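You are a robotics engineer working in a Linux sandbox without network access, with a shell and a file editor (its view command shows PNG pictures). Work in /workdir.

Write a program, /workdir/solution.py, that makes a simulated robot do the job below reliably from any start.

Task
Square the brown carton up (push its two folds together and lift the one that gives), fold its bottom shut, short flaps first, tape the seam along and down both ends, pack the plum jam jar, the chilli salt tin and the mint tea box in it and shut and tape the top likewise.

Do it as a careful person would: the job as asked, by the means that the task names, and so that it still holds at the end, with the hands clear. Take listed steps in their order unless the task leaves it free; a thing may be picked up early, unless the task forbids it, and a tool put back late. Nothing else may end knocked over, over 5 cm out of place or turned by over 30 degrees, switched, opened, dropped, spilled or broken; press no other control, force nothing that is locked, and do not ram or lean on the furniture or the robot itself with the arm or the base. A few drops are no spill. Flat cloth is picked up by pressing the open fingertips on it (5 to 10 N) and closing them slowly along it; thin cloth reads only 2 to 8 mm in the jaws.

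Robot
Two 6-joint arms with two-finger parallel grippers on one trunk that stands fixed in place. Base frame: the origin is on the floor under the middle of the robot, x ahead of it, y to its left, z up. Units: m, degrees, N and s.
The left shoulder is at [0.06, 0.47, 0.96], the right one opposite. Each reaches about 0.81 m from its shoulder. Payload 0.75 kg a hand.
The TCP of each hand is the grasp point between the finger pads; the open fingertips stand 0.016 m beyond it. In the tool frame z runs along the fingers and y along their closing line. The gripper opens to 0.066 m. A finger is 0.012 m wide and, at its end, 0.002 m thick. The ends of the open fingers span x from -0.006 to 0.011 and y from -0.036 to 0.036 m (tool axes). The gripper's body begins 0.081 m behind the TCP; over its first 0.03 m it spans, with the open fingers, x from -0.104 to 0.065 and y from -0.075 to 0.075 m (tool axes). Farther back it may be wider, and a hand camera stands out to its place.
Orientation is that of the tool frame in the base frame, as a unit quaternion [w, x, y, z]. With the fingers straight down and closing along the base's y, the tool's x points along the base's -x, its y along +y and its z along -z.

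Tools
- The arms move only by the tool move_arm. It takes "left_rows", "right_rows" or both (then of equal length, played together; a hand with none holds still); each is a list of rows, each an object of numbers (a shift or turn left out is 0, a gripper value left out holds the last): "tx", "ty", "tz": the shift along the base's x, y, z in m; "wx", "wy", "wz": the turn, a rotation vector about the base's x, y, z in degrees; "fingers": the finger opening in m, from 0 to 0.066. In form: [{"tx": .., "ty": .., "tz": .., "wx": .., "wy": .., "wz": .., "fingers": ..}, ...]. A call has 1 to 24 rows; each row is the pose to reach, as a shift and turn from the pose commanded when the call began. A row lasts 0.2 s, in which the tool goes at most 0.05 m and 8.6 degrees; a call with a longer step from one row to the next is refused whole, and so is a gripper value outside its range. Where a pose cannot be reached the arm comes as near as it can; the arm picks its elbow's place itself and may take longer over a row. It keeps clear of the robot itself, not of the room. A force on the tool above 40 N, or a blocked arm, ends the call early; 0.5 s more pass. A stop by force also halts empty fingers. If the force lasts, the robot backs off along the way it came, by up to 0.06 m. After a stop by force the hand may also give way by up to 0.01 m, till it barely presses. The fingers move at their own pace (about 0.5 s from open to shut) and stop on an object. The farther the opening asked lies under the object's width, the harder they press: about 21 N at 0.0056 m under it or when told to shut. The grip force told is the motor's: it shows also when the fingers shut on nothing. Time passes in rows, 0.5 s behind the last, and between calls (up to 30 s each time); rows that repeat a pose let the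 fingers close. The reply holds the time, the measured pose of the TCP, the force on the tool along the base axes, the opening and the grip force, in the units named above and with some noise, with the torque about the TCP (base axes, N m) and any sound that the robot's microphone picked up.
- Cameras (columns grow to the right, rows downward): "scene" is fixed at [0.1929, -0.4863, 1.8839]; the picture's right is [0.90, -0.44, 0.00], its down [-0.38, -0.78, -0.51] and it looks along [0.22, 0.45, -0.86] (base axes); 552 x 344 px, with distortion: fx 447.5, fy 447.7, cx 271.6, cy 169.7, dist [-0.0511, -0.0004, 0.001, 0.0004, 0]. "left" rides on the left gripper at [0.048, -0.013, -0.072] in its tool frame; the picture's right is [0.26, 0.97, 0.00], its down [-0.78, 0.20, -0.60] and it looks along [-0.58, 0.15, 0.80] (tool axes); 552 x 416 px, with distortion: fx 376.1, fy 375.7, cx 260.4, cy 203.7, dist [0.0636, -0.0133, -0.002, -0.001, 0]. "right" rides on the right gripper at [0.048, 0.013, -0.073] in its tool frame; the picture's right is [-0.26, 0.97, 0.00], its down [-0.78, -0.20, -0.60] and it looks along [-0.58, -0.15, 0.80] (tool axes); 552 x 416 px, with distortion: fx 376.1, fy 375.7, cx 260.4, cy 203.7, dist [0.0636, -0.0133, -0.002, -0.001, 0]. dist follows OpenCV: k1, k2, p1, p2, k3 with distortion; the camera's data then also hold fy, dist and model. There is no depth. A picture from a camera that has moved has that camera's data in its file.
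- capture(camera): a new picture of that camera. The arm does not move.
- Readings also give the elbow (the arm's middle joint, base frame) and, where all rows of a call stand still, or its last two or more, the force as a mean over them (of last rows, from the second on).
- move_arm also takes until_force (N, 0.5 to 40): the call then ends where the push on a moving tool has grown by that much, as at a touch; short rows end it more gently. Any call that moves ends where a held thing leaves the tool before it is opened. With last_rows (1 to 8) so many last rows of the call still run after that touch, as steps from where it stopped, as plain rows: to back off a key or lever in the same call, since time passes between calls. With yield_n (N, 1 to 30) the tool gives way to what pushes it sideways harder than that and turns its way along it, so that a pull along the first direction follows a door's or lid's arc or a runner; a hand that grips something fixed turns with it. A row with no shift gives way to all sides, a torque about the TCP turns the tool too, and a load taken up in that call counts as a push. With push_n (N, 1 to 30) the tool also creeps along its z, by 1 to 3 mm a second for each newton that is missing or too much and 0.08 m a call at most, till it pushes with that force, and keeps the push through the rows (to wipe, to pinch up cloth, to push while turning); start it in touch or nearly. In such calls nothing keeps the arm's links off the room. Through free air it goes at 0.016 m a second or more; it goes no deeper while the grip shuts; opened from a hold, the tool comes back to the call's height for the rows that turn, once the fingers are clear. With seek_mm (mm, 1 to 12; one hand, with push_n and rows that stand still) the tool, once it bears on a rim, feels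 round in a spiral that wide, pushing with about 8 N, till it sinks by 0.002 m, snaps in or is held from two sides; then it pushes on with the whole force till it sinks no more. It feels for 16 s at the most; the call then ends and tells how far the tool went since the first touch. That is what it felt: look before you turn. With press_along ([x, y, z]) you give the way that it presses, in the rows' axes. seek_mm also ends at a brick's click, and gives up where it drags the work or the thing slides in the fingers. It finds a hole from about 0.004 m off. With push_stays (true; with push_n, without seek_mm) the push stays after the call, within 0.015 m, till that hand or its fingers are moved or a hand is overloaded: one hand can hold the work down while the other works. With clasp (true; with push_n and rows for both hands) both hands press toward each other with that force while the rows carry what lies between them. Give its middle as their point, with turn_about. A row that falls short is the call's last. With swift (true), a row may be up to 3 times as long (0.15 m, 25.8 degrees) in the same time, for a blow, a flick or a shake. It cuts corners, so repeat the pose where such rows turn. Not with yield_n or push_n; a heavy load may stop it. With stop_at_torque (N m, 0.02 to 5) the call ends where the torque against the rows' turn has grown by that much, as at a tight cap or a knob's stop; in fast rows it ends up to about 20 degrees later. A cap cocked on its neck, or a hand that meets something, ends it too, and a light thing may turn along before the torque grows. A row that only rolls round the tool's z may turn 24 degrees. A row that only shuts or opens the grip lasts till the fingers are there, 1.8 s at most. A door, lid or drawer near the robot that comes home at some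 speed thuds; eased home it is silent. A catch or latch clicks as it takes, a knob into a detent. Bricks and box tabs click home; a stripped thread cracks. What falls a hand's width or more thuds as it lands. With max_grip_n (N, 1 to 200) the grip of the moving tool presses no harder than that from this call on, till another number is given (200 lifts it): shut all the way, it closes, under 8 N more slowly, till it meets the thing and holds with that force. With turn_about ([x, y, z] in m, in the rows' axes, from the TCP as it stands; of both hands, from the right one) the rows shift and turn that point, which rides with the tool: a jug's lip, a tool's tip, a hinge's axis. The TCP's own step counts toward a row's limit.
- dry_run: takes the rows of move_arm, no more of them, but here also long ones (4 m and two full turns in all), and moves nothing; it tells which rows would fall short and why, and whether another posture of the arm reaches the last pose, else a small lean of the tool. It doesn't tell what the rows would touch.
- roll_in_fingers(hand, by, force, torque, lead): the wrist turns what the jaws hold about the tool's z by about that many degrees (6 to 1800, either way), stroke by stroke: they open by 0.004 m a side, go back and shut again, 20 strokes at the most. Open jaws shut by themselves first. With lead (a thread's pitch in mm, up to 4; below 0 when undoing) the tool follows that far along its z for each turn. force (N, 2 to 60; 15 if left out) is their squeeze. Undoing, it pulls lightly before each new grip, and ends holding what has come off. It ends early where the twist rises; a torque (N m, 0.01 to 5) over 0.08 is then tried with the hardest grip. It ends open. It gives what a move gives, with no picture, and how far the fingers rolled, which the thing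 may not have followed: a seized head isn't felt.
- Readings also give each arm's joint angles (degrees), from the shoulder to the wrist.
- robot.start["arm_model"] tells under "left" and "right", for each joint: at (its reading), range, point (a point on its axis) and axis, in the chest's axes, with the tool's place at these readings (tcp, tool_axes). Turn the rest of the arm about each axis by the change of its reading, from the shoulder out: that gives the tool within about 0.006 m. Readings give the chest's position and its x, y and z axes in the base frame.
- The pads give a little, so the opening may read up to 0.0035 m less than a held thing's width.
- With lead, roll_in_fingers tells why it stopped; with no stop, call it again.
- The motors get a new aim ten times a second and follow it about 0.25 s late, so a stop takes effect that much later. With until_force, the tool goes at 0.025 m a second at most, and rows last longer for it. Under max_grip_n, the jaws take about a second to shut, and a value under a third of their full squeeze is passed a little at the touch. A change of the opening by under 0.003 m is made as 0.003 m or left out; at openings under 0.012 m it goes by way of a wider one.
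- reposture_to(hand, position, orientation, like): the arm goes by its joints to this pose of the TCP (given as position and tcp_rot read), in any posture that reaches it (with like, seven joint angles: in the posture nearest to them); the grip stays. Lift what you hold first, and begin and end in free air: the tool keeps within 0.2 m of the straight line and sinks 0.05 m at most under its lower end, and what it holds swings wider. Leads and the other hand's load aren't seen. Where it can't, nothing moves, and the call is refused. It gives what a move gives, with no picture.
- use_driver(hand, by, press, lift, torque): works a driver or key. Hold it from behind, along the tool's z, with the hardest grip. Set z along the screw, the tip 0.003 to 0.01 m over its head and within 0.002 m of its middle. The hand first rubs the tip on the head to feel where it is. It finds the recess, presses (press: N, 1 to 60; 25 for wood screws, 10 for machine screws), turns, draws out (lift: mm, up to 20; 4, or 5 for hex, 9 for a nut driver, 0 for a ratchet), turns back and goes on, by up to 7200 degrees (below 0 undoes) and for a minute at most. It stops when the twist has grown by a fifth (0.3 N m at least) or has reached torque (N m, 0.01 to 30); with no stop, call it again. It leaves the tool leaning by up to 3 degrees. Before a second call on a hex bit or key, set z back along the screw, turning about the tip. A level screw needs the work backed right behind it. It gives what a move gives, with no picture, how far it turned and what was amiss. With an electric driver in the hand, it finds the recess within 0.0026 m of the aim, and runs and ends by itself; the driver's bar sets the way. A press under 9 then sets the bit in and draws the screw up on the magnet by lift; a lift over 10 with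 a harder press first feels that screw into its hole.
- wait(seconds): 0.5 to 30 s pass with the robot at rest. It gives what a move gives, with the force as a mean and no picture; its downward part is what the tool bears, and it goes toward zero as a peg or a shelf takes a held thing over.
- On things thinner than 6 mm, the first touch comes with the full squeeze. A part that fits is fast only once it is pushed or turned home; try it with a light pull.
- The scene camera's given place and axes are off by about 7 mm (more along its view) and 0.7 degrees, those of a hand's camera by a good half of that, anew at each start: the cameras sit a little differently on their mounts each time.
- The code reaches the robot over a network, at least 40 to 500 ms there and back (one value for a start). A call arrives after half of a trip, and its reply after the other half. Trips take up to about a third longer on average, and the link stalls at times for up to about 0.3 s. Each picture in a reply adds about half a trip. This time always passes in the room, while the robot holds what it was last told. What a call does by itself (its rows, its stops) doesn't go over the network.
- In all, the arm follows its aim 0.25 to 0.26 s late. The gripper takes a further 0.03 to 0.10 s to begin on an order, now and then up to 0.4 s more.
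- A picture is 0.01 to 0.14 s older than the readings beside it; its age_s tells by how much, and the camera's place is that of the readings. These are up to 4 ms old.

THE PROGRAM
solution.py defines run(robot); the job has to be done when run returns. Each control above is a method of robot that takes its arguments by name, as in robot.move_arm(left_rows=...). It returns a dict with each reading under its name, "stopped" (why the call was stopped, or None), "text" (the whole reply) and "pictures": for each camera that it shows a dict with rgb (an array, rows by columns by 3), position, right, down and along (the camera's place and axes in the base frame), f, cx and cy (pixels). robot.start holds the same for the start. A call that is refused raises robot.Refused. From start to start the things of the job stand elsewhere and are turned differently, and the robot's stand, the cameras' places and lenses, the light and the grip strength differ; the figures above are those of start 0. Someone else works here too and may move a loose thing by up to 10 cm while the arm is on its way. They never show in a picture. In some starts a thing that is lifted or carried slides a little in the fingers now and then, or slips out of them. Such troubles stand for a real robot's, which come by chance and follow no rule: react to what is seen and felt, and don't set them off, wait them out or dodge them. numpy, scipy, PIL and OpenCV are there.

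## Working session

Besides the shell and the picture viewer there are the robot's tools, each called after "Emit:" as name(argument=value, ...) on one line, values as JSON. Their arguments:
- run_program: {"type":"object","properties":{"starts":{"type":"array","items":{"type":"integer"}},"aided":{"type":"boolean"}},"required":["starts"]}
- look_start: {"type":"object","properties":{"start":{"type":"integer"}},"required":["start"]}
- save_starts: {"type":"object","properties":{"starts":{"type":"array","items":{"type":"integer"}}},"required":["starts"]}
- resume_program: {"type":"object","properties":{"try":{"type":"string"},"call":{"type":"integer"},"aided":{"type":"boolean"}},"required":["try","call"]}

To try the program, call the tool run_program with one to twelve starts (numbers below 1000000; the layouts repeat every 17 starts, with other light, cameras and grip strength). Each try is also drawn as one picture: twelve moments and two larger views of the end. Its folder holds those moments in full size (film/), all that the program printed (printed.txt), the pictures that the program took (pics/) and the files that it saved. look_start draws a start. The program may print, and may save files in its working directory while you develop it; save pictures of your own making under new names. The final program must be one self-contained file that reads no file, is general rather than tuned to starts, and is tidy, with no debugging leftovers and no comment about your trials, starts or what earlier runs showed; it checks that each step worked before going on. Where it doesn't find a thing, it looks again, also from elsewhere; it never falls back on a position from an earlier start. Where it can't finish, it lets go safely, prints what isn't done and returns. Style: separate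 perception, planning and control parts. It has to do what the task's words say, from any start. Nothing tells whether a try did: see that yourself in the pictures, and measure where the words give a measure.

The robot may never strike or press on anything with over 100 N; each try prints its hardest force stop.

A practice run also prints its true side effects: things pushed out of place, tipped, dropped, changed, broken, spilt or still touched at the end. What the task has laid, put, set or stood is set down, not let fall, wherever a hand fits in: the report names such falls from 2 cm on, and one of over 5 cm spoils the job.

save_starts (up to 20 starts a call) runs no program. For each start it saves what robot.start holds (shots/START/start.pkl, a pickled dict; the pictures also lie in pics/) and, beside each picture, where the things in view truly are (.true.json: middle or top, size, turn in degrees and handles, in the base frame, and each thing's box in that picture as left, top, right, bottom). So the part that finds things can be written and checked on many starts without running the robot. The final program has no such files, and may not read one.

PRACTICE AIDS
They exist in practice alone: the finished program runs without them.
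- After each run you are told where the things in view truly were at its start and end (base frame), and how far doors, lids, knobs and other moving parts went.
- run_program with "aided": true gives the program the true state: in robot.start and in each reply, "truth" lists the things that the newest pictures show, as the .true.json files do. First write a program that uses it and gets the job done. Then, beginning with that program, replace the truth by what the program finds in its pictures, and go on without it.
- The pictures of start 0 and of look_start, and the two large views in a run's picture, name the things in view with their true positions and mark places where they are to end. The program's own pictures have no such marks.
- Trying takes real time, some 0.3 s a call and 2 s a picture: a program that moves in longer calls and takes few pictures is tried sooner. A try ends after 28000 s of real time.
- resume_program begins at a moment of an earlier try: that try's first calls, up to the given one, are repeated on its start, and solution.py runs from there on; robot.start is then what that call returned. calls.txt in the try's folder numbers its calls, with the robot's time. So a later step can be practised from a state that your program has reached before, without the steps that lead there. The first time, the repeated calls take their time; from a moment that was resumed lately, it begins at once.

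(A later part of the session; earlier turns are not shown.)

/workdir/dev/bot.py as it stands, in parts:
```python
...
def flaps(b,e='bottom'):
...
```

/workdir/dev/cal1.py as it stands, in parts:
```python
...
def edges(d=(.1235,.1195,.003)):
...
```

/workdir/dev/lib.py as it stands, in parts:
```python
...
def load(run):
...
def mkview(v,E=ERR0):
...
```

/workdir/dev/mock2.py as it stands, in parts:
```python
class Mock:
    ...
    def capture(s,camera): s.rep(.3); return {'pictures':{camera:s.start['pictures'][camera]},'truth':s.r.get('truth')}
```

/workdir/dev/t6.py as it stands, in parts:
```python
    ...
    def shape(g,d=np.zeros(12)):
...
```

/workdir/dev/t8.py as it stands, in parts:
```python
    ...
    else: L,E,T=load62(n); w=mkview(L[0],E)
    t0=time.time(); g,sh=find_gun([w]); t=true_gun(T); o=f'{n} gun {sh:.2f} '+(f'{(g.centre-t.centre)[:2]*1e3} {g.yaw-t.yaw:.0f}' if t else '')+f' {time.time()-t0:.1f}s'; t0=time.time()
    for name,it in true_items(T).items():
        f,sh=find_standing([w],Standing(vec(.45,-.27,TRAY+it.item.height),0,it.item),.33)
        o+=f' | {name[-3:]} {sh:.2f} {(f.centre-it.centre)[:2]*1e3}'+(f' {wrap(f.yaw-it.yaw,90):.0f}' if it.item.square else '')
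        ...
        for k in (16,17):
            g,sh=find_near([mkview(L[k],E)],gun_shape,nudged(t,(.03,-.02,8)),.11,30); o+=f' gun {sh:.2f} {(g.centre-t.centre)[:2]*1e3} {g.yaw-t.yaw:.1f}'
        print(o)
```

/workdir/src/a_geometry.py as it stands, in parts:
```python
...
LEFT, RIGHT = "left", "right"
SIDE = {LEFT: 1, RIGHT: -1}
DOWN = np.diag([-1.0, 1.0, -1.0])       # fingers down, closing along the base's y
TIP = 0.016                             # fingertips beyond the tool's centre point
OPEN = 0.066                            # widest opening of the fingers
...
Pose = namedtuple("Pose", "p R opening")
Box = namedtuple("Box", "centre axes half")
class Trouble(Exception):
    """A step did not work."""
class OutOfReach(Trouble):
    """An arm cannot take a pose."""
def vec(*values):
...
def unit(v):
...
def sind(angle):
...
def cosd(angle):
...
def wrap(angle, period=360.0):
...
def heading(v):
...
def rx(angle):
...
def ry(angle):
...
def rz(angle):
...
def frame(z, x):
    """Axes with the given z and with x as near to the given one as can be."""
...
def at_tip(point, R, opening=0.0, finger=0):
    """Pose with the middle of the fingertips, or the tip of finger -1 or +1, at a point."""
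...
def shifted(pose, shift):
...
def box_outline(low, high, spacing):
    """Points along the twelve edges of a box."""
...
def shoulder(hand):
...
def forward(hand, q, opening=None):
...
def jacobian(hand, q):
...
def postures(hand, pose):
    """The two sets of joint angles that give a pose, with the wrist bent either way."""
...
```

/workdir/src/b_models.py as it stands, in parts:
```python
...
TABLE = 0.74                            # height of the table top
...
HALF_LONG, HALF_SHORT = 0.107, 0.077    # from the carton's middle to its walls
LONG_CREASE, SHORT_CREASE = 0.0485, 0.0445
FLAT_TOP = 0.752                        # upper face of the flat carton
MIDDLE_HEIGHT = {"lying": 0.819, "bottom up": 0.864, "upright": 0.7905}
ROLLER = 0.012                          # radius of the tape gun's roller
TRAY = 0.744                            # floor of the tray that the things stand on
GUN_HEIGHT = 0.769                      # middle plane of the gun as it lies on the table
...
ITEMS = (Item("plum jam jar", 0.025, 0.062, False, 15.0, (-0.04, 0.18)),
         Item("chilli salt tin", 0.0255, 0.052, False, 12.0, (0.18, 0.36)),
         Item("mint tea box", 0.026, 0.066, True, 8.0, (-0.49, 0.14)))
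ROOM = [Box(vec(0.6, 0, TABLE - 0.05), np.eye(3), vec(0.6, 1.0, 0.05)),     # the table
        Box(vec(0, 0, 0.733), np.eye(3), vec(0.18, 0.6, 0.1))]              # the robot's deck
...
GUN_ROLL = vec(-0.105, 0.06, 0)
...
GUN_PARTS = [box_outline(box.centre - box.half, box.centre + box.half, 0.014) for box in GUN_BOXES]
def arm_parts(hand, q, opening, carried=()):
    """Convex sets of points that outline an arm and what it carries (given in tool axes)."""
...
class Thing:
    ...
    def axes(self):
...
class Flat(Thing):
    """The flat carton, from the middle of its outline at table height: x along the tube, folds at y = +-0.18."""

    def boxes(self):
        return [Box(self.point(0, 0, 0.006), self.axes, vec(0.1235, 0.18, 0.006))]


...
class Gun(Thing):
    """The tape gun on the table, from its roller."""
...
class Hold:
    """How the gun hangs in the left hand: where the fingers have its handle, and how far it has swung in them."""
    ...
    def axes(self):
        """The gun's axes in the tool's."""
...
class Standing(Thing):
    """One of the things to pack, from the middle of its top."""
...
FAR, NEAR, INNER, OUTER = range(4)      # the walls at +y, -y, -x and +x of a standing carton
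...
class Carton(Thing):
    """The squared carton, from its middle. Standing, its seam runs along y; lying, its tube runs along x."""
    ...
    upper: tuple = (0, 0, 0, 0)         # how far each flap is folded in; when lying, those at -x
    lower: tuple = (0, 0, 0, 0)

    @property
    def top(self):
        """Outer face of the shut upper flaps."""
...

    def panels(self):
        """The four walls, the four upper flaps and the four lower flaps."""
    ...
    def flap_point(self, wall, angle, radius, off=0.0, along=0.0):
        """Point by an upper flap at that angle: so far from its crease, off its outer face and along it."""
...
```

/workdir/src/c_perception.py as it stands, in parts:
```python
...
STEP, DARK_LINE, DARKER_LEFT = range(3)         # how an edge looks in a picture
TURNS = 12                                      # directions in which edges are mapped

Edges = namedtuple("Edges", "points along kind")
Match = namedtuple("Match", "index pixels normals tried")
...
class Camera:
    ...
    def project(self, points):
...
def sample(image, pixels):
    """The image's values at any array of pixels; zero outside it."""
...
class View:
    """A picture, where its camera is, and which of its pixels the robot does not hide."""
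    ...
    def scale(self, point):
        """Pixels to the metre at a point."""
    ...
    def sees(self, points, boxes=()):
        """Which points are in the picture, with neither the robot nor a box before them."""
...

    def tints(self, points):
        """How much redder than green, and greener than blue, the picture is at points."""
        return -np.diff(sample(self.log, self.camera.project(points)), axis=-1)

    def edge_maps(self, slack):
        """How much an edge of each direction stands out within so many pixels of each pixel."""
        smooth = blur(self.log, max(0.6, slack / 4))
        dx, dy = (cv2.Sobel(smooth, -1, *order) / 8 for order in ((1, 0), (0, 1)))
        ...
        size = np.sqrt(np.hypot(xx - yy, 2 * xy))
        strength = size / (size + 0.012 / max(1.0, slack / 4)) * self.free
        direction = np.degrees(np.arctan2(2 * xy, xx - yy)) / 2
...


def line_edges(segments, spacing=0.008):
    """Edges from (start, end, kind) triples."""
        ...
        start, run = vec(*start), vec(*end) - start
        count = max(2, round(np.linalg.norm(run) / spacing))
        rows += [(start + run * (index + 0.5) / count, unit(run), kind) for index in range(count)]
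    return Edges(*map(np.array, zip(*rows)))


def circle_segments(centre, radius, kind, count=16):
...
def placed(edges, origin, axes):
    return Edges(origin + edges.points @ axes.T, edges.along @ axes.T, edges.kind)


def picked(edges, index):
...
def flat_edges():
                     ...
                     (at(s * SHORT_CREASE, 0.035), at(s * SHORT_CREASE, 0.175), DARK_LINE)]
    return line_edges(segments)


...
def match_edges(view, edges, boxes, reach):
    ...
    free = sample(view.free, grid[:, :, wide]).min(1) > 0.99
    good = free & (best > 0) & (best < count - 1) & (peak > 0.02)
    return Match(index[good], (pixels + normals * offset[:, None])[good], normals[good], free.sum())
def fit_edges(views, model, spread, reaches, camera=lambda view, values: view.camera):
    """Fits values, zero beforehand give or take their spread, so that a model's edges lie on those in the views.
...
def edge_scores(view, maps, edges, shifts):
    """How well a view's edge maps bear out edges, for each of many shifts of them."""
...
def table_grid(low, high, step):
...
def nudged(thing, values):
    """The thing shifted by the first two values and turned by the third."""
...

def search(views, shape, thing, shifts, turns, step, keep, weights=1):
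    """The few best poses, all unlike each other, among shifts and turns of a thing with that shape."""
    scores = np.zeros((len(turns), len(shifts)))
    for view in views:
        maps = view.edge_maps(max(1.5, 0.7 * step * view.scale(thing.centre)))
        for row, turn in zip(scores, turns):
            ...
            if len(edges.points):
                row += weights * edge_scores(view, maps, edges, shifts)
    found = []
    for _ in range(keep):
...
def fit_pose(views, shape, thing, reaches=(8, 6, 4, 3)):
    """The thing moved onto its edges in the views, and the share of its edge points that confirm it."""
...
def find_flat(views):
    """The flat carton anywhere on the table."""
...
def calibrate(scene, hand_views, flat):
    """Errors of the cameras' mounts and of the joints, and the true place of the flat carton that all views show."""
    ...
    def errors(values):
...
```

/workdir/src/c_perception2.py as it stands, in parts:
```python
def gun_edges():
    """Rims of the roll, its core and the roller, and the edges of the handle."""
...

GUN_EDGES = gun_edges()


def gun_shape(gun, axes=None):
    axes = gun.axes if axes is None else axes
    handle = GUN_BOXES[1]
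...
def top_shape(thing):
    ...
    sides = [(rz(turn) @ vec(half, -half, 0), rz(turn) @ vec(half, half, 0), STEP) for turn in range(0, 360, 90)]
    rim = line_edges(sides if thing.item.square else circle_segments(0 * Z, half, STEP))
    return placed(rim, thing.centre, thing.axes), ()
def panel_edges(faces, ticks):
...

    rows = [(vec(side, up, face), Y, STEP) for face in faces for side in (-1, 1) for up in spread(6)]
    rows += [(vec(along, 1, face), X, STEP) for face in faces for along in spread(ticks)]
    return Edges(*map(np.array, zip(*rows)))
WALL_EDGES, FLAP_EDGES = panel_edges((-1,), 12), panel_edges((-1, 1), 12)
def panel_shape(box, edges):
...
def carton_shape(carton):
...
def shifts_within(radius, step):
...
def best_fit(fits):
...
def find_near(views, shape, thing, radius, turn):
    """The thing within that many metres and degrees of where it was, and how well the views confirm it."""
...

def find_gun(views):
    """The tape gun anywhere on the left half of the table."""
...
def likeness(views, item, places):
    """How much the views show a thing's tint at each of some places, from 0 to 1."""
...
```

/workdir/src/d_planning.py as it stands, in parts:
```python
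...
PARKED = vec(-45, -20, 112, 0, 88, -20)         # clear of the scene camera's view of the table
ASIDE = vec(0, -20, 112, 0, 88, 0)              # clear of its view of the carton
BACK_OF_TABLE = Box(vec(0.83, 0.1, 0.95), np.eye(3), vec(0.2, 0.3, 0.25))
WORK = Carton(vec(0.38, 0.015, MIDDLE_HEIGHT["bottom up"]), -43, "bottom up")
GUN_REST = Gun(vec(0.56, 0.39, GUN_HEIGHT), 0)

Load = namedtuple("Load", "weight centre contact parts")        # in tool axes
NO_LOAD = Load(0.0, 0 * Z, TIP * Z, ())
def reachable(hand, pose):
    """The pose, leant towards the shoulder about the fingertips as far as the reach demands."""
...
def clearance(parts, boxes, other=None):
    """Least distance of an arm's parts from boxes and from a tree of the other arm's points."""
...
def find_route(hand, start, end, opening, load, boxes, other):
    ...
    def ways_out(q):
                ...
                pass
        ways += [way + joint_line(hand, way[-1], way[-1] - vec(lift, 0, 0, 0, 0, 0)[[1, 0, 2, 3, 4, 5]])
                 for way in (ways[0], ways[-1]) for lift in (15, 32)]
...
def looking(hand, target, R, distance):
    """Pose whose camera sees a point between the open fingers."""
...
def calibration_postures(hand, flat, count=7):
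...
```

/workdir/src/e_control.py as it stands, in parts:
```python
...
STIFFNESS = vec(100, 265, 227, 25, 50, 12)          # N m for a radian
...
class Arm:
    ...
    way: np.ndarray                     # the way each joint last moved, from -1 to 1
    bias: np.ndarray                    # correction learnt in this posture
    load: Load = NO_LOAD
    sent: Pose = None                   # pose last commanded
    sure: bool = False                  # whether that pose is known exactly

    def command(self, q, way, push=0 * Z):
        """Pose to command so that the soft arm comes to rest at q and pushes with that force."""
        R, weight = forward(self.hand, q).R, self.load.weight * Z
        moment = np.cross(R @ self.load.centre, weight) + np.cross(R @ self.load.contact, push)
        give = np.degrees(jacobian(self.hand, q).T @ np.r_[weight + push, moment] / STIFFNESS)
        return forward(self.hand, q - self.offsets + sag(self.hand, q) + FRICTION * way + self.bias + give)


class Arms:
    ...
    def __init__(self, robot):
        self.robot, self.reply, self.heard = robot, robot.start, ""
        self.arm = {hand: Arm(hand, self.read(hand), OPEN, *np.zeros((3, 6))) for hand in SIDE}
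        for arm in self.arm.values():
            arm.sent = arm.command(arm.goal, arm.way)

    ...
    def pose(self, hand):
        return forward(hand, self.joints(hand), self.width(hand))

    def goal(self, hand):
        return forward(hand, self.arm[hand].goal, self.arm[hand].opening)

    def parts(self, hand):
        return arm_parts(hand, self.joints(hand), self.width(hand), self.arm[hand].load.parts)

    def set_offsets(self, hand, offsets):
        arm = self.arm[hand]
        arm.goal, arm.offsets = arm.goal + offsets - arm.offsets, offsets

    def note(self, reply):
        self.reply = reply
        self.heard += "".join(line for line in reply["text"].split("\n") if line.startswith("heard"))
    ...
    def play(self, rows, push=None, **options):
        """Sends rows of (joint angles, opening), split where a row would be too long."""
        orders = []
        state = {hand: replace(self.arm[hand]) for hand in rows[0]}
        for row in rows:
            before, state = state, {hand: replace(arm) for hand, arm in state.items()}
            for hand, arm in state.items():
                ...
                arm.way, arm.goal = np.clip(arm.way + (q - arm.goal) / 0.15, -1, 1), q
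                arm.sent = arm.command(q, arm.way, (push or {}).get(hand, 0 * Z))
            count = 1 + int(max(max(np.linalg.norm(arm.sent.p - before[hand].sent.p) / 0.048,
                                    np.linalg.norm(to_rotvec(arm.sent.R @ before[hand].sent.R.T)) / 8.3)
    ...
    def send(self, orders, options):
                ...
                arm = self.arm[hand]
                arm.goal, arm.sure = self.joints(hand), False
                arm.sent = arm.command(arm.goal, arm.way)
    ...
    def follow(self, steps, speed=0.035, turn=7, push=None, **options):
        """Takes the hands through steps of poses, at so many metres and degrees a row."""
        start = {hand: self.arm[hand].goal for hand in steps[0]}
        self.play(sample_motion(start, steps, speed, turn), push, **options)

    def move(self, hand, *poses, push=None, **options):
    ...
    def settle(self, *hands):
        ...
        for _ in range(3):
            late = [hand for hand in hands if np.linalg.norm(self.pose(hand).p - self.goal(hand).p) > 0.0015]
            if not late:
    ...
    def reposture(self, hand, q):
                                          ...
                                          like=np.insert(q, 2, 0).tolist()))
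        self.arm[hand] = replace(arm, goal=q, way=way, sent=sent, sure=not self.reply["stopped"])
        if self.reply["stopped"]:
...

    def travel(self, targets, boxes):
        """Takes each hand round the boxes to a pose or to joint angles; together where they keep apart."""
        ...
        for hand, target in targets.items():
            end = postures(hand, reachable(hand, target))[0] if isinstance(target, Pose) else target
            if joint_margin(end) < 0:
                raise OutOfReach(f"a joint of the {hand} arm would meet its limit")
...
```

```bash
cd /workdir; python3 - <<'E'
p='src/c_perception.py'; s=open(p).read()
s=s.replace('''Edges = namedtuple("Edges", "points along kind")''','''FAINT, BOLD = 0.03, 0.12                        # least contrast of an edge of card, and of a coloured thing

Edges = namedtuple("Edges", "points along kind contrast")''').replace('''edges are mapped

FAINT''','''edges are mapped
FAINT''')
s=s.replace("def edge_maps(self, slack):","def edge_maps(self, slack, contrast):").replace("size / (size + 0.012 / max(1.0, slack / 4))","size / (size + 0.4 * contrast / max(1.0, slack / 4))")
s=s.replace("def line_edges(segments, spacing=0.008):","def line_edges(segments, contrast):").replace("count = max(2, round(np.linalg.norm(run) / spacing))","count = max(2, round(np.linalg.norm(run) / 0.008))")
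s=s.replace("unit(run), kind) for","unit(run), kind, contrast) for")
s=s.replace("    return Edges(origin + edges.points @ axes.T, edges.along @ axes.T, edges.kind)","    return edges._replace(points=origin + edges.points @ axes.T, along=edges.along @ axes.T)")
s=s.replace("    return line_edges(segments)\n","    return line_edges(segments, FAINT)\n").replace("(peak > 0.02)","(peak > edges.contrast)")
s=s.replace("maps = view.edge_maps(max(1.5, 0.7 * step * view.scale(thing.centre)))","maps = view.edge_maps(max(1.5, 0.7 * step * view.scale(thing.centre)), shape(thing)[0].contrast.min())")
s=s.replace('''    def tints(self, points):
        """How much redder than green, and greener than blue, the picture is at points."""
        return -np.diff(sample(self.log, self.camera.project(points)), axis=-1)
''','''    def tints(self, points):
        """How much redder than green, and greener than blue, the picture is at points than the table is."""
        table = TABLE * Z + table_grid((0.3, -0.5), (0.7, 0.55), 0.02)
        wood = sample(self.log, self.camera.project(table[self.sees(table)]))
        wood = np.median(wood, 0) if len(wood) > 40 else vec(0.33, 0.2, 0)
        return -np.diff(sample(self.log, self.camera.project(points)) - wood, axis=-1)
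''')
s=s.replace('''def search(views, shape, thing, shifts, turns, step, keep, weights=1):
    """The few best poses, all unlike each other, among shifts and turns of a thing with that shape."""
    scores = np.zeros((len(turns), len(shifts)))''','''def search(views, shape, thing, shifts, turns, step, keep, weights=1):
    """The few best poses, all unlike each other, among weighted shifts and turns of a thing with that shape."""
    scores = np.zeros((len(turns), len(shifts)))''').replace("row += weights * edge_scores(view, maps, edges, shifts)\n    found = []","row += edge_scores(view, maps, edges, shifts)\n    scores *= weights\n    found = []")
open(p,'w').write(s)
p='src/c_perception2.py'; s=open(p).read()
s=s.replace("    return line_edges(segments)\n","    return line_edges(segments, BOLD)\n").replace("circle_segments(0 * Z, half, STEP))","circle_segments(0 * Z, half, STEP), BOLD)").replace("Y, STEP)","Y, STEP, FAINT)").replace("X, STEP)","X, STEP, FAINT)")
a=s.index('def find_gun'); 
s=s[:a]+'''def likeness(views, tint, spots, places):
    """How well the views show a tint at all of some spots round each of many places, from 0 to 1."""
    total, count = 0, 1e-3
    for view in views:
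        points = places[:, None] + spots
        red, green = np.moveaxis(view.tints(points) - tint, -1, 0)
        seen = view.sees(points.reshape(-1, 3)).reshape(red.shape)
        total += (seen * np.exp(-((red - 0.3 * green) / (0.11 + 0.15 * abs(tint[0]))) ** 2 - (green / 0.4) ** 2)).sum(1)
        count += seen.sum(1)
    return total / np.maximum(count, len(spots) / 2)


def find_gun(views, gun, radius, turn):
    """The tape gun, by its red parts and its edges, within that many metres and degrees of where it was."""
    def redness(gun, shifts):
        return likeness(views, GUN_RED, GUN_RED_SPOTS @ gun.axes.T, gun.centre + shifts) ** 2

    step = float(np.clip(radius / 8, 0.004, 0.008))
    shifts, turns = shifts_within(radius, step), np.arange(-turn, turn + 1, 4.0)
    guesses = search(views, gun_shape, gun, shifts, turns, step, 3,
                     np.array([redness(nudged(gun, (0, 0, angle)), shifts) for angle in turns]))
    fits = [fit_pose(views, gun_shape, guess, (14, 10, 6, 4)) for guess in guesses]
    return best_fit((found, min(share, redness(found, np.zeros((1, 3)))[0] * 2)) for found, share in fits)


def find_standing(views, thing, radius):
    """A thing to pack, by its tint and its rim, within that many metres of where it was."""
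    def alike(places):
        return likeness(views, thing.item.tint, np.array([rz(turn) @ X * 0.018 for turn in range(0, 360, 30)]), places)

    step = 0.004 if radius < 0.15 else 0.006
    shifts = shifts_within(radius, step)
    turns = np.arange(-45, 45, 7.5) if thing.item.square else np.zeros(1)
    guesses = search(views, top_shape, thing, shifts, turns, step, 4, alike(thing.centre + shifts))
    fits = [fit_pose(views, top_shape, guess, (14, 10, 6, 4)) for guess in guesses]
    return best_fit((found, share * alike(found.centre[None])[0] ** 0.3) for found, share in fits)
'''
s=s.replace('''GUN_EDGES = gun_edges()
''','''GUN_EDGES = gun_edges()
GUN_RED = (0.74, -0.11)
GUN_RED_SPOTS = np.array([vec(x, 0.0335, 0.015) for x in np.linspace(-0.28, -0.18, 6)]
                         + [GUN_ROLL + rz(turn) @ vec(0.024, 0, 0.024) for turn in range(0, 360, 60)])
''')
open(p,'w').write(s)
p='dev/t8.py'; s=open(p).read()
s=s.replace("find_gun([w])","find_gun([w],Gun(vec(.58,.32,GUN_HEIGHT),0),.28,60)").replace("find_near([mkview(L[k],E)],gun_shape,","find_gun([mkview(L[k],E)],")
s=s.replace("        f,sh=find_standing([w],","        if not w.sees(it.centre[None])[0]: continue\n        f,sh=find_standing([w],")
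open(p,'w').write(s)
E
python3 dev/t8.py
```

```text
0 gun 0.00 [  -6. -112.] -40 0.6s | jar 0.77 [-10.  11.] | tin 0.87 [-11.  10.] | box 0.91 [-12.  10.] 2 0.6s
1 gun 0.89 [-49. -82.] -47 0.5s | jar 0.93 [11. -6.] 0.2s
2 gun 0.05 [-79. 155.] 33 0.3s | jar 0.84 [2. 9.] 0.1s
3 gun 0.06  0.4s | jar 0.76 [8. 1.] | tin 0.96 [8. 1.] 0.3s
4 gun 0.67  0.5s | jar 0.96 [9. 9.] | tin 0.97 [ 9. 10.] | box 0.87 [9. 9.] 2 0.5s
5 gun 0.54 [-9. 18.] -0 0.4s | tin 0.93 [-9. 14.] | box 1.00 [-8. 14.] -4 0.3s
6 gun 0.42  0.3s | box 0.91 [ -0. -11.] -1 0.2s
7 gun 0.55 [ -6. -17.] -0 0.3s | jar 0.69 [-6. -2.] | tin 0.85 [-7. -1.] 0.3s
8 gun 0.91 [-8. 19.] -0 0.5s | tin 0.89 [-9.  8.] | box 0.96 [-9.  8.] -1 0.3s
9 gun 0.96 [-35. -41.] -24 0.5s 0.0s
10 gun 0.96 [7. 5.] 1 0.4s | jar 0.80 [8. 0.] 0.2s
11 gun 0.74  0.6s | jar 0.93 [-12.  -6.] | tin 0.93 [-10.  -5.] | box 0.76 [-12.  22.] -4 0.4s
12 gun 0.85  0.5s | jar 0.85 [-10.  -9.] | tin 0.85 [-10.  -7.] 0.3s
13 gun 0.94  0.6s | jar 0.88 [  2. -17.] | tin 0.95 [  3. -16.] 0.3s
14 gun 0.53 [-73. -86.] -56 0.4s | jar 0.77 [ 3. -6.] | tin 0.97 [ 3. -4.] | box 0.83 [ 0. -4.] -4 0.4s
15 gun 0.45 [-42.  12.] 2 0.3s | jar 0.78 [2. 9.] | tin 0.89 [3. 8.] 0.3s
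16 gun 0.95  0.5s 0.0s
102 gun 0.93 [-3. -5.] -1 0.6s | jar 0.76 [-9. -1.] | tin 0.86 [-7. -2.] | box 0.94 [-7. -2.] 3 0.5s
      | 0.61 [-7. -1.] | 0.83 [-7. -1.] | 0.75 [-6. -2.] gun 0.93 [-4. -3.] -0.6 gun 0.71 [-3. -3.] -0.4
105 gun 0.96 [-3. -0.] 0 0.7s | jar 0.86 [ 0. -2.] | tin 0.78 [-1. -1.] | box 0.79 [ 2. -0.] -0 0.5s
      | 0.58 [-1. -1.] | 0.97 [-1. -1.] | 0.93 [-1. -0.] gun 0.86 [-6. -0.] 0.1 gun 0.55 [-18.   1.] 0.5
109 gun 0.85 [-4.  0.] 0 0.7s | jar 0.77 [-4.  1.] | tin 0.68 [-4.  5.] | box 0.95 [-1.  2.] 5 0.5s
      | 0.79 [-1.  2.] | 0.97 [1. 2.] | 1.00 [0. 2.] gun 0.95 [-7.  1.] -0.3 gun 0.84 [-7. -0.] -0.2
110 gun 0.85 [ 6. -1.] -0 0.7s | jar 0.75 [ 4. -2.] | tin 0.95 [ 3. -1.] | box 0.89 [ 3. -2.] 1 0.5s
      | 0.70 [ 1. -1.] | 0.92 [ 2. -1.] | 0.74 [ 2. -2.] gun 0.83 [ 3. -1.] -1.1 gun 0.55 [ 2. -1.] -0.7
113 gun 0.97 [-1. -1.] -0 0.7s | jar 0.74 [-5.  3.] | tin 0.92 [-4.  3.] | box 0.57 [-3.  2.] 1 0.5s
      | 0.64 [-7. -2.] | 0.76 [-6. -1.] | 0.72 [-5. -0.] gun 0.94 [0. 0.] 0.2 gun 0.59 [-1.  1.] 0.4
117 gun 0.96 [1. 4.] 1 0.7s | jar 0.59 [1. 3.] | tin 0.88 [1. 2.] | box 0.91 [1. 2.] 3 0.5s
      | 0.73 [1. 4.] | 0.95 [1. 4.] | 0.93 [1. 3.] gun 0.94 [1. 2.] 0.1 gun 0.68 [0. 3.] 0.3
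```

```bash
cd /workdir; python3 - <<'E'
p='src/c_perception2.py'; s=open(p).read()
s+='''

def bent(carton, values):
    """The carton nudged by three values, sheared by the fourth, and with its upper flaps turned by the rest."""
    shear = carton.shear + values[3]
    rise = HALF_SHORT * (cosd(shear) - cosd(carton.shear)) * (carton.attitude == "lying")
    moved = nudged(carton, values)
    return replace(moved, centre=moved.centre + rise * Z, shear=shear, upper=tuple(carton.upper + values[4:]))


def scan_flaps(views, carton):
    """The carton with each upper flap at the angle, within its play, that the views bear out best."""
    maps = [view.edge_maps(max(1.5, 0.003 * view.scale(carton.centre)), FAINT) for view in views]

    def score(option):
        boxes = option.panels()
        edges = panel_shape(boxes[4 + wall], FLAP_EDGES)
        seen = [picked(edges, view.sees(edges.points, boxes)) for view in views]
        return sum(edge_scores(*parts, np.zeros((1, 3)))[0] for parts in zip(views, maps, seen) if len(parts[2].points))

    for wall in (INNER, OUTER, FAR, NEAR):
        turns = sorted(np.arange(-carton.play[wall], carton.play[wall] + 1, 4.0), key=abs)
        carton = max((bent(carton, np.eye(8)[4 + wall] * turn) for turn in turns), key=score)
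    return carton


def find_carton(views, carton, radius):
    """The carton, flat or squared, within that many metres of where it was, and how well the views confirm it."""
    turn = 8 if radius < 0.05 else 40
    if carton.attitude == "flat":
        return find_near(views, flat_shape, carton, radius, turn)
    carton = scan_flaps(views, find_near(views, carton_shape, carton, radius, turn)[0])
    values, _, counts = fit_edges(views, lambda values: carton_shape(bent(carton, values)),
                                  vec(0.01, 0.01, 4, 4, *np.clip(carton.play, 0.5, 5)), (10, 8, 6, 4))
    return bent(carton, values), counts[:, 0].sum() / max(counts[:, 1].sum(), 100)


def find_hold(views, hand, hold):
    """How the gun hangs in the hand that has this pose."""
    def changed(values):
        return Hold(hold.along + values[0], hold.depth + values[1], hold.swing + values[2])

    def model(values):
        return gun_shape(Gun(hand.p + hand.R @ changed(values).roller, 0), hand.R @ changed(values).axes)

    values, _, counts = fit_edges(views, model, vec(0.006, 0.002, 1.5), (20, 14, 8, 6, 4))
    return changed(values), counts[:, 0].sum() / max(counts[:, 1].sum(), 30)


class Eyes:
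    """Takes pictures and knows the errors of the cameras."""

    def __init__(self, robot, arms):
        self.robot, self.arms = robot, arms
        self.errors = {name: np.zeros(len(spread)) for name, spread in ERROR_SPREAD.items()}

    def view(self, name, loads=True):
        picture = self.robot.capture(camera=name)["pictures"][name]
        hiding = [part for hand in SIDE for part in self.arms.parts(hand, loads)]
        return View(name, picture, None if name == SCENE else self.arms.read(name), self.errors[name], hiding)

    def views(self, hands, loads=True):
        return [self.view(name, loads) for name in (SCENE, *hands)]
'''
open(p,'w').write(s)

p='src/b_models.py'; s=open(p).read()
s=s.replace('''folds at y = +-0.18."""

''','''folds at y = +-0.18."""
    attitude = "flat"

''')
s=s.replace('''    lower: tuple = (0, 0, 0, 0)
''','''    lower: tuple = (0, 0, 0, 0)
    play: tuple = (0, 0, 0, 0)          # how far each upper flap may be from that angle
''')
open(p,'w').write(s)

p='src/e_control.py'; s=open(p).read()
s=s.replace('''    bias: np.ndarray                    # correction learnt in this posture
''','''    bias: np.ndarray                    # correction learnt in this posture
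    base: np.ndarray                    # true less modelled place of the whole arm
    push: np.ndarray                    # force that it is meant to exert
''')
s=s.replace('''    def command(self, q, way, push=0 * Z):
        """Pose to command so that the soft arm comes to rest at q and pushes with that force."""
        R, weight = forward(self.hand, q).R, self.load.weight * Z
        moment = np.cross(R @ self.load.centre, weight) + np.cross(R @ self.load.contact, push)
        give = np.degrees(jacobian(self.hand, q).T @ np.r_[weight + push, moment] / STIFFNESS)
        return forward(self.hand, q - self.offsets + sag(self.hand, q) + FRICTION * way + self.bias + give)
''','''    def command(self):
        """Pose to command so that the soft arm comes to rest at its goal and exerts its push."""
        q, R, weight = self.goal, forward(self.hand, self.goal).R, self.load.weight * Z
        moment = np.cross(R @ self.load.centre, weight) + np.cross(R @ self.load.contact, self.push)
        give = np.degrees(jacobian(self.hand, q).T @ np.r_[weight + self.push, moment] / STIFFNESS)
        return forward(self.hand, q - self.offsets + sag(self.hand, q) + FRICTION * self.way + self.bias + give)
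''')
s=s.replace("*np.zeros((3, 6))) for hand in SIDE}","*np.zeros((3, 6)), *np.zeros((2, 3))) for hand in SIDE}")
s=s.replace("arm.command(arm.goal, arm.way)","arm.command()")
s=s.replace('''        return forward(hand, self.joints(hand), self.width(hand))
''','''        return shifted(forward(hand, self.joints(hand), self.width(hand)), self.arm[hand].base)
''').replace('''        return forward(hand, self.arm[hand].goal, self.arm[hand].opening)
''','''        return shifted(forward(hand, self.arm[hand].goal, self.arm[hand].opening), self.arm[hand].base)

    def lack(self, hand):
        """From where a hand is to where it is meant to be."""
        return self.goal(hand).p - self.pose(hand).p
''')
s=s.replace('''    def parts(self, hand):
        return arm_parts(hand, self.joints(hand), self.width(hand), self.arm[hand].load.parts)

    def set_offsets(self, hand, offsets):
        arm = self.arm[hand]
        arm.goal, arm.offsets = arm.goal + offsets - arm.offsets, offsets
''','''    def parts(self, hand, loaded):
        arm = self.arm[hand]
        return [part + arm.base for part in arm_parts(hand, self.joints(hand), self.width(hand),
                                                      arm.load.parts if loaded else ())]

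    def set_errors(self, hand, offsets, base):
        arm = self.arm[hand]
        arm.goal, arm.offsets, arm.base = arm.goal + offsets - arm.offsets, offsets, base

    def carry(self, hand, load):
        self.arm[hand].load = load
''')
s=s.replace('''        """Sends rows of (joint angles, opening), split where a row would be too long."""
        orders = []
        state = {hand: replace(self.arm[hand]) for hand in rows[0]}
        for row in rows:
''','''        """Sends rows of (joint angles, opening), split where a row would be too long. A push builds up gently."""
        orders = []
        state = {hand: replace(self.arm[hand]) for hand in rows[0]}
        changes = {hand: (push or {}).get(hand, 0 * Z) - arm.push for hand, arm in state.items()}
        ramp = 1 + int(max(map(np.linalg.norm, changes.values())) / 3)
        for number, row in enumerate(rows + rows[-1:] * (ramp - len(rows))):
''').replace('''                arm.sent = arm.command(q, arm.way, (push or {}).get(hand, 0 * Z))
''','''                arm.push = arm.push + changes[hand] / ramp * (number < ramp)
                arm.sent = arm.command()
''').replace("arm.goal, arm.sure = self.joints(hand), False","arm.goal, arm.push, arm.sure = self.joints(hand), 0 * Z, False")
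s=s.replace('''        start = {hand: self.arm[hand].goal for hand in steps[0]}
''','''        start = {hand: self.arm[hand].goal for hand in steps[0]}
        steps = [{hand: shifted(pose, -self.arm[hand].base) for hand, pose in step.items()} for step in steps]
''')
s=s.replace("np.linalg.norm(self.pose(hand).p - self.goal(hand).p) > 0.0015","np.linalg.norm(self.lack(hand)) > 0.0015")
s=s.replace('''        arm = self.arm[hand]
        way = np.sign(q - arm.goal)
        arm.bias = np.zeros(6)
        sent = arm.command(q, way)
''','''        arm = replace(self.arm[hand], goal=q, way=np.sign(q - self.arm[hand].goal), bias=np.zeros(6), push=0 * Z)
        sent = arm.command()
''').replace("replace(arm, goal=q, way=way, sent=sent, sure","replace(arm, sent=sent, sure")
s=s.replace('''            end = postures(hand, reachable(hand, target))[0] if isinstance(target, Pose) else target
''','''            end = self.posture(hand, target) if isinstance(target, Pose) else target
''').replace('''    def travel(self''','''    def posture(self, hand, pose, flipped=False):
        return postures(hand, reachable(hand, shifted(pose, -self.arm[hand].base)))[flipped]

    def travel(self''')
open(p,'w').write(s)
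p='src/d_planning.py'; s=open(p).read()
s=s.replace("GUN_REST = Gun(vec(0.56, 0.39, GUN_HEIGHT), 0)","GUN_REST = Gun(vec(0.56, 0.42, GUN_HEIGHT), 8)")
s=s.replace("BACK_OF_TABLE =","CLUTTER = Box(vec(0.5, 0, 0.78), np.eye(3), vec(0.3, 0.6, 0.04))      # whatever lies about at first\nBACK_OF_TABLE =")
s=s.replace("way[-1] - vec(lift, 0, 0, 0, 0, 0)[[1, 0, 2, 3, 4, 5]]","way[-1] - vec(0, lift, 0, 0, 0, 0)")
open(p,'w').write(s)
E
cat > src/d_planning2.py <<'E'


def both(value_of):
    return {hand: value_of(hand) for hand in SIDE}


def raised(step, height):
    return {hand: shifted(pose, height * Z) for hand, pose in step.items()}


def overlooking(hand, target):
    """A pose from which a hand's camera sees what lies round a point."""
    return reachable(hand, looking(hand, target, rz(heading(target - shoulder(hand))) @ ry(-5) @ DOWN, 0.33))


# ---- Squaring the carton up ----

def opened(flat, angle):
    """The carton that the flat one becomes when its near fold is lifted by that angle."""
    return Carton(flat.point(0, 0.075 - HALF_SHORT * cosd(angle), 0.002 + HALF_SHORT * sind(angle)), flat.yaw,
                  "lying", 90 - angle)


def drag_stroke(flat, place):
    """Poses of the flat carton in a stroke that takes it to its place, or as near as the hands can turn it."""
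    turn = wrap(place.yaw - flat.yaw)
    strokes = 1 + int(abs(turn) / 46)
    end = place.centre if strokes == 1 else vec(0.4, *place.centre[1:])
    return [Flat(flat.centre + (end - flat.centre) * share, flat.yaw + turn / strokes * share)
            for share in np.linspace(0, 1, 7)]


def dragging(stroke):
    """Both hands' fingertips on the flat carton along a stroke."""
    middle = (stroke[0].yaw + stroke[-1].yaw) / 2
    return [both(lambda hand: at_tip(flat.point(*rz(-middle) @ Y * 0.1 * SIDE[hand]) + 0.011 * Z,
                                     rx(-8 * SIDE[hand]) @ DOWN)) for flat in stroke]


def squaring_place(flat, gun, things):
    """Where the flat carton has room to be squared, and whether the gun would be in its way."""
    least = max(thing.centre[1] for thing in things) + 0.31
    gun_points = np.concatenate(GUN_PARTS) @ gun.axes.T + gun.centre
    most = min(0.07, gun_points[:, 1].min() - 0.26)
    place = Flat(vec(0.47, max(least, min(most, flat.centre[1])), TABLE), 0)
    first = drag_stroke(flat, place)
    boxes = [box for pose in (*first[1:], *drag_stroke(first[-1], place), opened(place, 135)) for box in pose.boxes()]
    return place, clearance([gun_points], boxes) < 0.012


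def pinning(flat, short, height):
    """Left fingertips so far short of the upper layer's edge, beneath which the lower layer stands out a little."""
    return at_tip(flat.point(-0.1195 - short, 0.085, height), flat.axes @ ry(-45) @ frame(-Z, Y))


def hooking(flat, angle):
    """Right hand with its lower finger under the near fold, which it has lifted by that angle."""
    tilt = np.interp(angle, [45, 100], [18, 45])
    fold = vec(-0.04, -0.03, 0.007) + rx(-angle) @ vec(0, -0.152, 0) - 0.002 * sind(angle) * Y
    under = rx(min(tilt - 5, 90 - angle)) @ Z * np.interp(angle, [30, 80], [0.0105, 0.02])
    return at_tip(flat.point(*(fold - under)), flat.axes @ rx(tilt) @ DOWN, 0.05, -1)


def hook_push(flat, angle):
    """Force that pushes the two folds together and keeps the finger under the near one."""
    return flat.axes @ vec(-0.3, 1, -0.6 * min(angle / 60, 1)) * np.interp(angle, [8, 30, 60], [5, 3, 2])


# ---- Standing it up and turning it over ----

def pinching(carton, tipped, opening, back=0.0):
    """Both hands at the short bottom flaps of a carton that is tipped so far from lying towards bottom up."""
    def pose(hand):
        R = carton.axes @ ry(tipped - 62) @ DOWN
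        return Pose(carton.point(*ry(tipped) @ vec(-0.1095, HALF_LONG * SIDE[hand], 0)) - back * R[:, 2], R, opening)

    return both(pose)


def pinching_from_above(carton, opening):
    return {hand: pose._replace(R=carton.axes @ ry(-10 * SIDE[hand]) @ DOWN)
            for hand, pose in pinching(carton, 90, opening).items()}


def moved_to(carton, place, share, height):
    """The carton so far on its way to a place, with its middle at that height."""
    centre = carton.centre + (place.centre - carton.centre) * share
    return replace(carton, centre=vec(*centre[:2], height), yaw=carton.yaw + wrap(place.yaw - carton.yaw) * share)


def standing_up(carton):
    """Steps that lift the lying carton, tip it and set it down bottom up, and the carton as it then stands."""
    lifted = replace(carton, centre=vec(0.45, min(carton.centre[1], 0.04), 0.885))
    stood = Carton(vec(0.345, 0, MIDDLE_HEIGHT["bottom up"]), 0, "bottom up", carton.shear)
    steps = [pinching(replace(carton, centre=carton.centre + 0.03 * Z), 0, 0.0)]
    steps += [pinching(moved_to(lifted, stood, share, 0.885 + 0.007 * sind(180 * share)), 90 * share, 0.0)
              for share in np.linspace(0, 1, 10)]
    return steps, stood


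def spinning(carton):
    """Steps that carry the standing carton by its flaps to the work place."""
    low = MIDDLE_HEIGHT["bottom up"] - 0.001
    way = [(share, low + 0.011) for share in np.linspace(0, 1, 7)] + [(1, low)]
    return [pinching_from_above(moved_to(carton, WORK, *point), 0.0) for point in way]


def clasping(middle, yaw, turned, slope, gap):
    """The hands on the end walls: the open left one turns the carton, the right one's tips are the pivot."""
    axes, up = rz(yaw), ry(-turned) @ Z
    fingers = -(cosd(slope) * Y + sind(slope) * up)
    left = axes @ frame(fingers, np.cross(fingers, ry(-turned) @ X))
    right = axes @ frame(cosd(48) * Y - sind(48) * ry(-20) @ Z, ry(-20) @ Z) @ rz(-90)
    return {LEFT: at_tip(middle + axes @ Y * (0.109 + gap + 0.004 * abs(sind(slope))), left, OPEN),
            RIGHT: at_tip(middle - axes @ Y * (0.111 + gap), right)}


def turning_over(carton):
    """(middle, yaw, turned, slope) at each stage of turning the clasped carton over and setting it down."""
    here, there, end = carton.centre * (1, 1, 0), vec(0.365, 0.03, 0), WORK.centre * (1, 1, 0)
    stages = [(here + 0.85 * Z, carton.yaw, 0, 30), (here + 0.862 * Z, carton.yaw, 0, 28), (there + 0.875 * Z, -28, 0, 10)]
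    stages += [(there + height * Z, -28, turned, slope) for turned, slope, height in (
        (20, 5, 0.895), (45, 0, 0.9), (70, 0, 0.9), (90, 0, 0.9), (112, 0, 0.895), (135, 0, 0.89), (160, -3, 0.88),
        (180, -6, 0.85))]
    return stages + [(end + 0.825 * Z, WORK.yaw, 180, -18), (end + 0.805 * Z, WORK.yaw, 180, -22)]


# ---- Folding flaps ----

SHORT_FLAP, LONG_FLAP = {LEFT: FAR, RIGHT: NEAR}, {LEFT: INNER, RIGHT: OUTER}


def overfolding(carton, angle, off=0.002):
    """Both hands on the short flaps of the empty carton, which they can fold far past level."""
    radius, lean = np.interp(angle, [110, 150], [0.05, 0.035]), np.interp(angle, [0, 90, 120, 170], [25, 18, 14, 0])
    return both(lambda hand: at_tip(carton.flap_point(SHORT_FLAP[hand], angle, radius, off, 0.008),
                                    carton.axes @ rx(-SIDE[hand] * lean) @ ry(-6) @ DOWN))


def spreading(carton, walls, angle):
    """Both hands on the inner faces of two opposite flaps."""
    if walls is SHORT_FLAP:
        turns, radius, off = {LEFT: ry(-10), RIGHT: ry(0)}, 0.055, -0.004
    else:
        turns, radius, off = {LEFT: ry(-18) @ rx(-5), RIGHT: rx(20) @ ry(8)}, 0.06, -0.007
    return both(lambda hand: at_tip(carton.flap_point(walls[hand], angle, radius, off), carton.axes @ turns[hand] @ DOWN))


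def tucking(carton, angle, off=0.002, radius=0.052, along=0.012):
    """Both hands on the short flaps of the full carton: the left one shut, the right one with its nearer finger."""
    return {LEFT: at_tip(carton.flap_point(FAR, angle, radius, off + 0.002, along), carton.axes @ rx(-42) @ rz(-90) @ DOWN),
            RIGHT: at_tip(carton.flap_point(NEAR, angle, radius, off, along), carton.axes @ rx(10) @ ry(3) @ DOWN, OPEN, -1)}


def straddling(carton, depth):
    """The open right hand with a finger on each short flap."""
    return at_tip(carton.point(0.026, 0.046, SHORT_CREASE - depth), carton.axes @ rx(10) @ ry(3) @ DOWN, OPEN, 1)


def folding_long(carton, hand, angle, off=0.005, radius=0.06):
    """A hand on its long flap; the two pass each other at the seam."""
    if hand == LEFT:
        turn, along = rx(-14) @ ry(-34), 0.025
    else:
        turn, along = rz(-12) @ ry(np.interp(angle, [0, 60], [35, 55])), -0.012
    return at_tip(carton.flap_point(LONG_FLAP[hand], angle, radius, off, along), carton.axes @ turn @ DOWN)


def barring(carton, along, height=0.0, across=-0.024):
    """The right fingers laid across the seam, which holds both long flaps down."""
    R = carton.axes @ rz(-12) @ ry(62) @ DOWN
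    return at_tip(carton.point(across, along, carton.top - carton.centre[2] + height) + 0.003 * R[:, 0], R)


# ---- The tape gun ----

WALL = HALF_LONG + 0.002 + ROLLER               # from the carton's middle to the roller on an end wall


def gun_grasp(gun, skew=0.0):
    R = rz(gun.yaw + skew) @ ry(-25) @ DOWN @ rz(180)
    return Pose(gun.point(Hold.along, 0.033, -0.0025), R, 0.05)


def gun_hover(gun, skew):
    return shifted(gun_grasp(gun, skew), gun.axes @ vec(0.035, 0, 0.11))


def gun_skew(gun):
    """How far the hand must be turned from the gun's line to keep its last joint off its limit."""
    for skew in sorted(range(-24, 25, 2), key=abs):
        poses = (gun_grasp(gun, skew), gun_hover(gun, skew), shifted(gun_grasp(gun, skew), 0.2 * Z))
        rolls = np.array([postures(LEFT, reachable(LEFT, pose))[0][5] for pose in poses])
        if np.abs(rolls).max() < 168 and np.ptp(rolls) < 90:
            return skew
    raise OutOfReach("the left hand cannot take the tape gun")


def gun_load(hold, weight=4.0):
    return Load(weight, vec(0.05, 0, 0.06), hold.roller, [hold.roller + part @ hold.axes.T for part in GUN_PARTS])


def rolling(hold, carton, along, height, lean):
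    """Left hand with the roller so far along the seam and above the top, and the gun leant ahead so far."""
    R = carton.axes @ rx(-lean) @ np.column_stack([-Z, -Y, -X]) @ hold.axes.T
    return Pose(carton.point(0, along, carton.top - carton.centre[2] + height) - R @ hold.roller, R, 0.0)


# ---- Packing ----

Slot = namedtuple("Slot", "along floor tilt")
SLOTS = (Slot(-0.062, 0.748, -3), Slot(0.002, 0.7445, 12), Slot(0.066, 0.748, 25))
GRIP_DEPTH = 0.01                               # of the tool's centre point under a thing's top


def share_slots(things):
    """The farther off a thing stands, the more the hand leans to reach it, and the farther is its slot."""
    order = sorted(things, key=lambda thing: np.linalg.norm(thing.centre - shoulder(RIGHT)))
    return {thing.item: slot for thing, slot in zip(order, SLOTS)}


def thing_grasp(thing, tilt, others):
    """The right hand round a thing's top, turned so that the fingers miss its neighbours. Also gives that turn."""
    def pose(yaw):
        return reachable(RIGHT, Pose(thing.centre - GRIP_DEPTH * Z, rz(yaw) @ ry(-tilt) @ DOWN, OPEN))

    def merit(yaw):
        room = clearance(arm_parts(RIGHT, postures(RIGHT, pose(yaw))[0], OPEN)[:-2], ROOM[1:] + others)
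        return min(room, 0.012) - abs(yaw - 10) * 1e-5

    yaw = max(wrap(thing.yaw, 90) + vec(-90, 0, 90) if thing.item.square else range(-60, 91, 15), key=merit)
    return pose(yaw), yaw


def thing_load(thing, grasp):
    box, = thing.boxes()
    outline = box.centre + box_outline(-box.half, box.half, 0.014) @ box.axes.T
    return Load(1.0, 0.02 * Z, TIP * Z, [(outline - grasp.p) @ grasp.R])


def in_slot(carton, item, slot):
    return Standing(vec(*carton.point(0, slot.along, 0)[:2], slot.floor + item.height), carton.yaw, item)
E
cat > src/f_job.py <<'E'


# ======================================================================================
# The job
# ======================================================================================

SURE = 0.5                              # share of its edges that confirms a thing
NEARBY, ANYWHERE = 0.02, 0.12           # how far from its last place a thing is looked for
SHUT = (90, 90, 90, 90)


def require(condition, otherwise):
    if not condition:
        raise Trouble(otherwise)


class Bench:
    """Keeps track of the things on the table, and brings the hands to them."""

    def __init__(self, robot):
        self.arms = Arms(robot)
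        self.eyes = Eyes(robot, self.arms)
        self.cartons = []               # what the carton may be like, the likeliest first
        self.gun, self.hold = None, None
        self.things = {}                # those that still stand outside

    @property
    def carton(self):
        return self.cartons[0]

    def expect(self, carton):
        self.cartons = [carton, self.carton]

    def obstacles(self, but=None):
        if self.gun is None:
            return [CLUTTER, BACK_OF_TABLE]
        things = [self.carton, *self.things.values()] + ([] if self.hold else [self.gun])
        return [BACK_OF_TABLE] + [box for thing in things if thing is not but for box in thing.boxes()]

    def travel(self, targets, but=None):
        self.arms.travel(targets, self.obstacles(but))

    def step_aside(self, *hands):
        self.travel({hand: ASIDE for hand in hands})

    def locate(self, name, find, guesses, hands, spare):
        """Looks near the first guess, then widely round all of them, then again with spare hands from above."""
        for attempt in range(2):
            views = self.eyes.views(hands)
            found, share = find(views, guesses[0], NEARBY)
            if share < SURE + 0.1:
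                found, share = best_fit([(found, share)] + [find(views, guess, ANYWHERE) for guess in guesses])
            if share > SURE:
                return found
            if attempt or not spare:
                raise Trouble(f"the {name} is not to be seen")
            self.step_aside(*spare)
            hands = spare[:1]
            self.travel({hands[0]: overlooking(hands[0], guesses[0].centre)})

    def see_carton(self, hands=(LEFT, RIGHT), spare=()):
        carton = self.locate("carton", find_carton, self.cartons, hands, spare)
        self.cartons = [carton if carton.attitude == "flat" else replace(carton, play=np.minimum(carton.play, 8))]

    def see_gun(self, hands=(LEFT,), spare=(LEFT,)):
        self.gun = self.locate("tape gun", lambda views, gun, radius: find_gun(views, gun, radius, 8 + 320 * radius),
                               [self.gun], hands, spare)

    def see_thing(self, item, hands=(RIGHT,)):
        self.things[item] = self.locate(item.name, find_standing, [self.things[item]], hands, (RIGHT,))

    def approach(self, hover, look):
        """Goes to the poses that hover() gives and looks from there, till the thing is where they expect it."""
        for _ in range(4):
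            self.travel(hover())
            look()
            if all(np.linalg.norm(reachable(hand, pose).p - self.arms.goal(hand).p) < 0.015
                   for hand, pose in hover().items()):
                return
        raise Trouble("a thing does not stay where it is")

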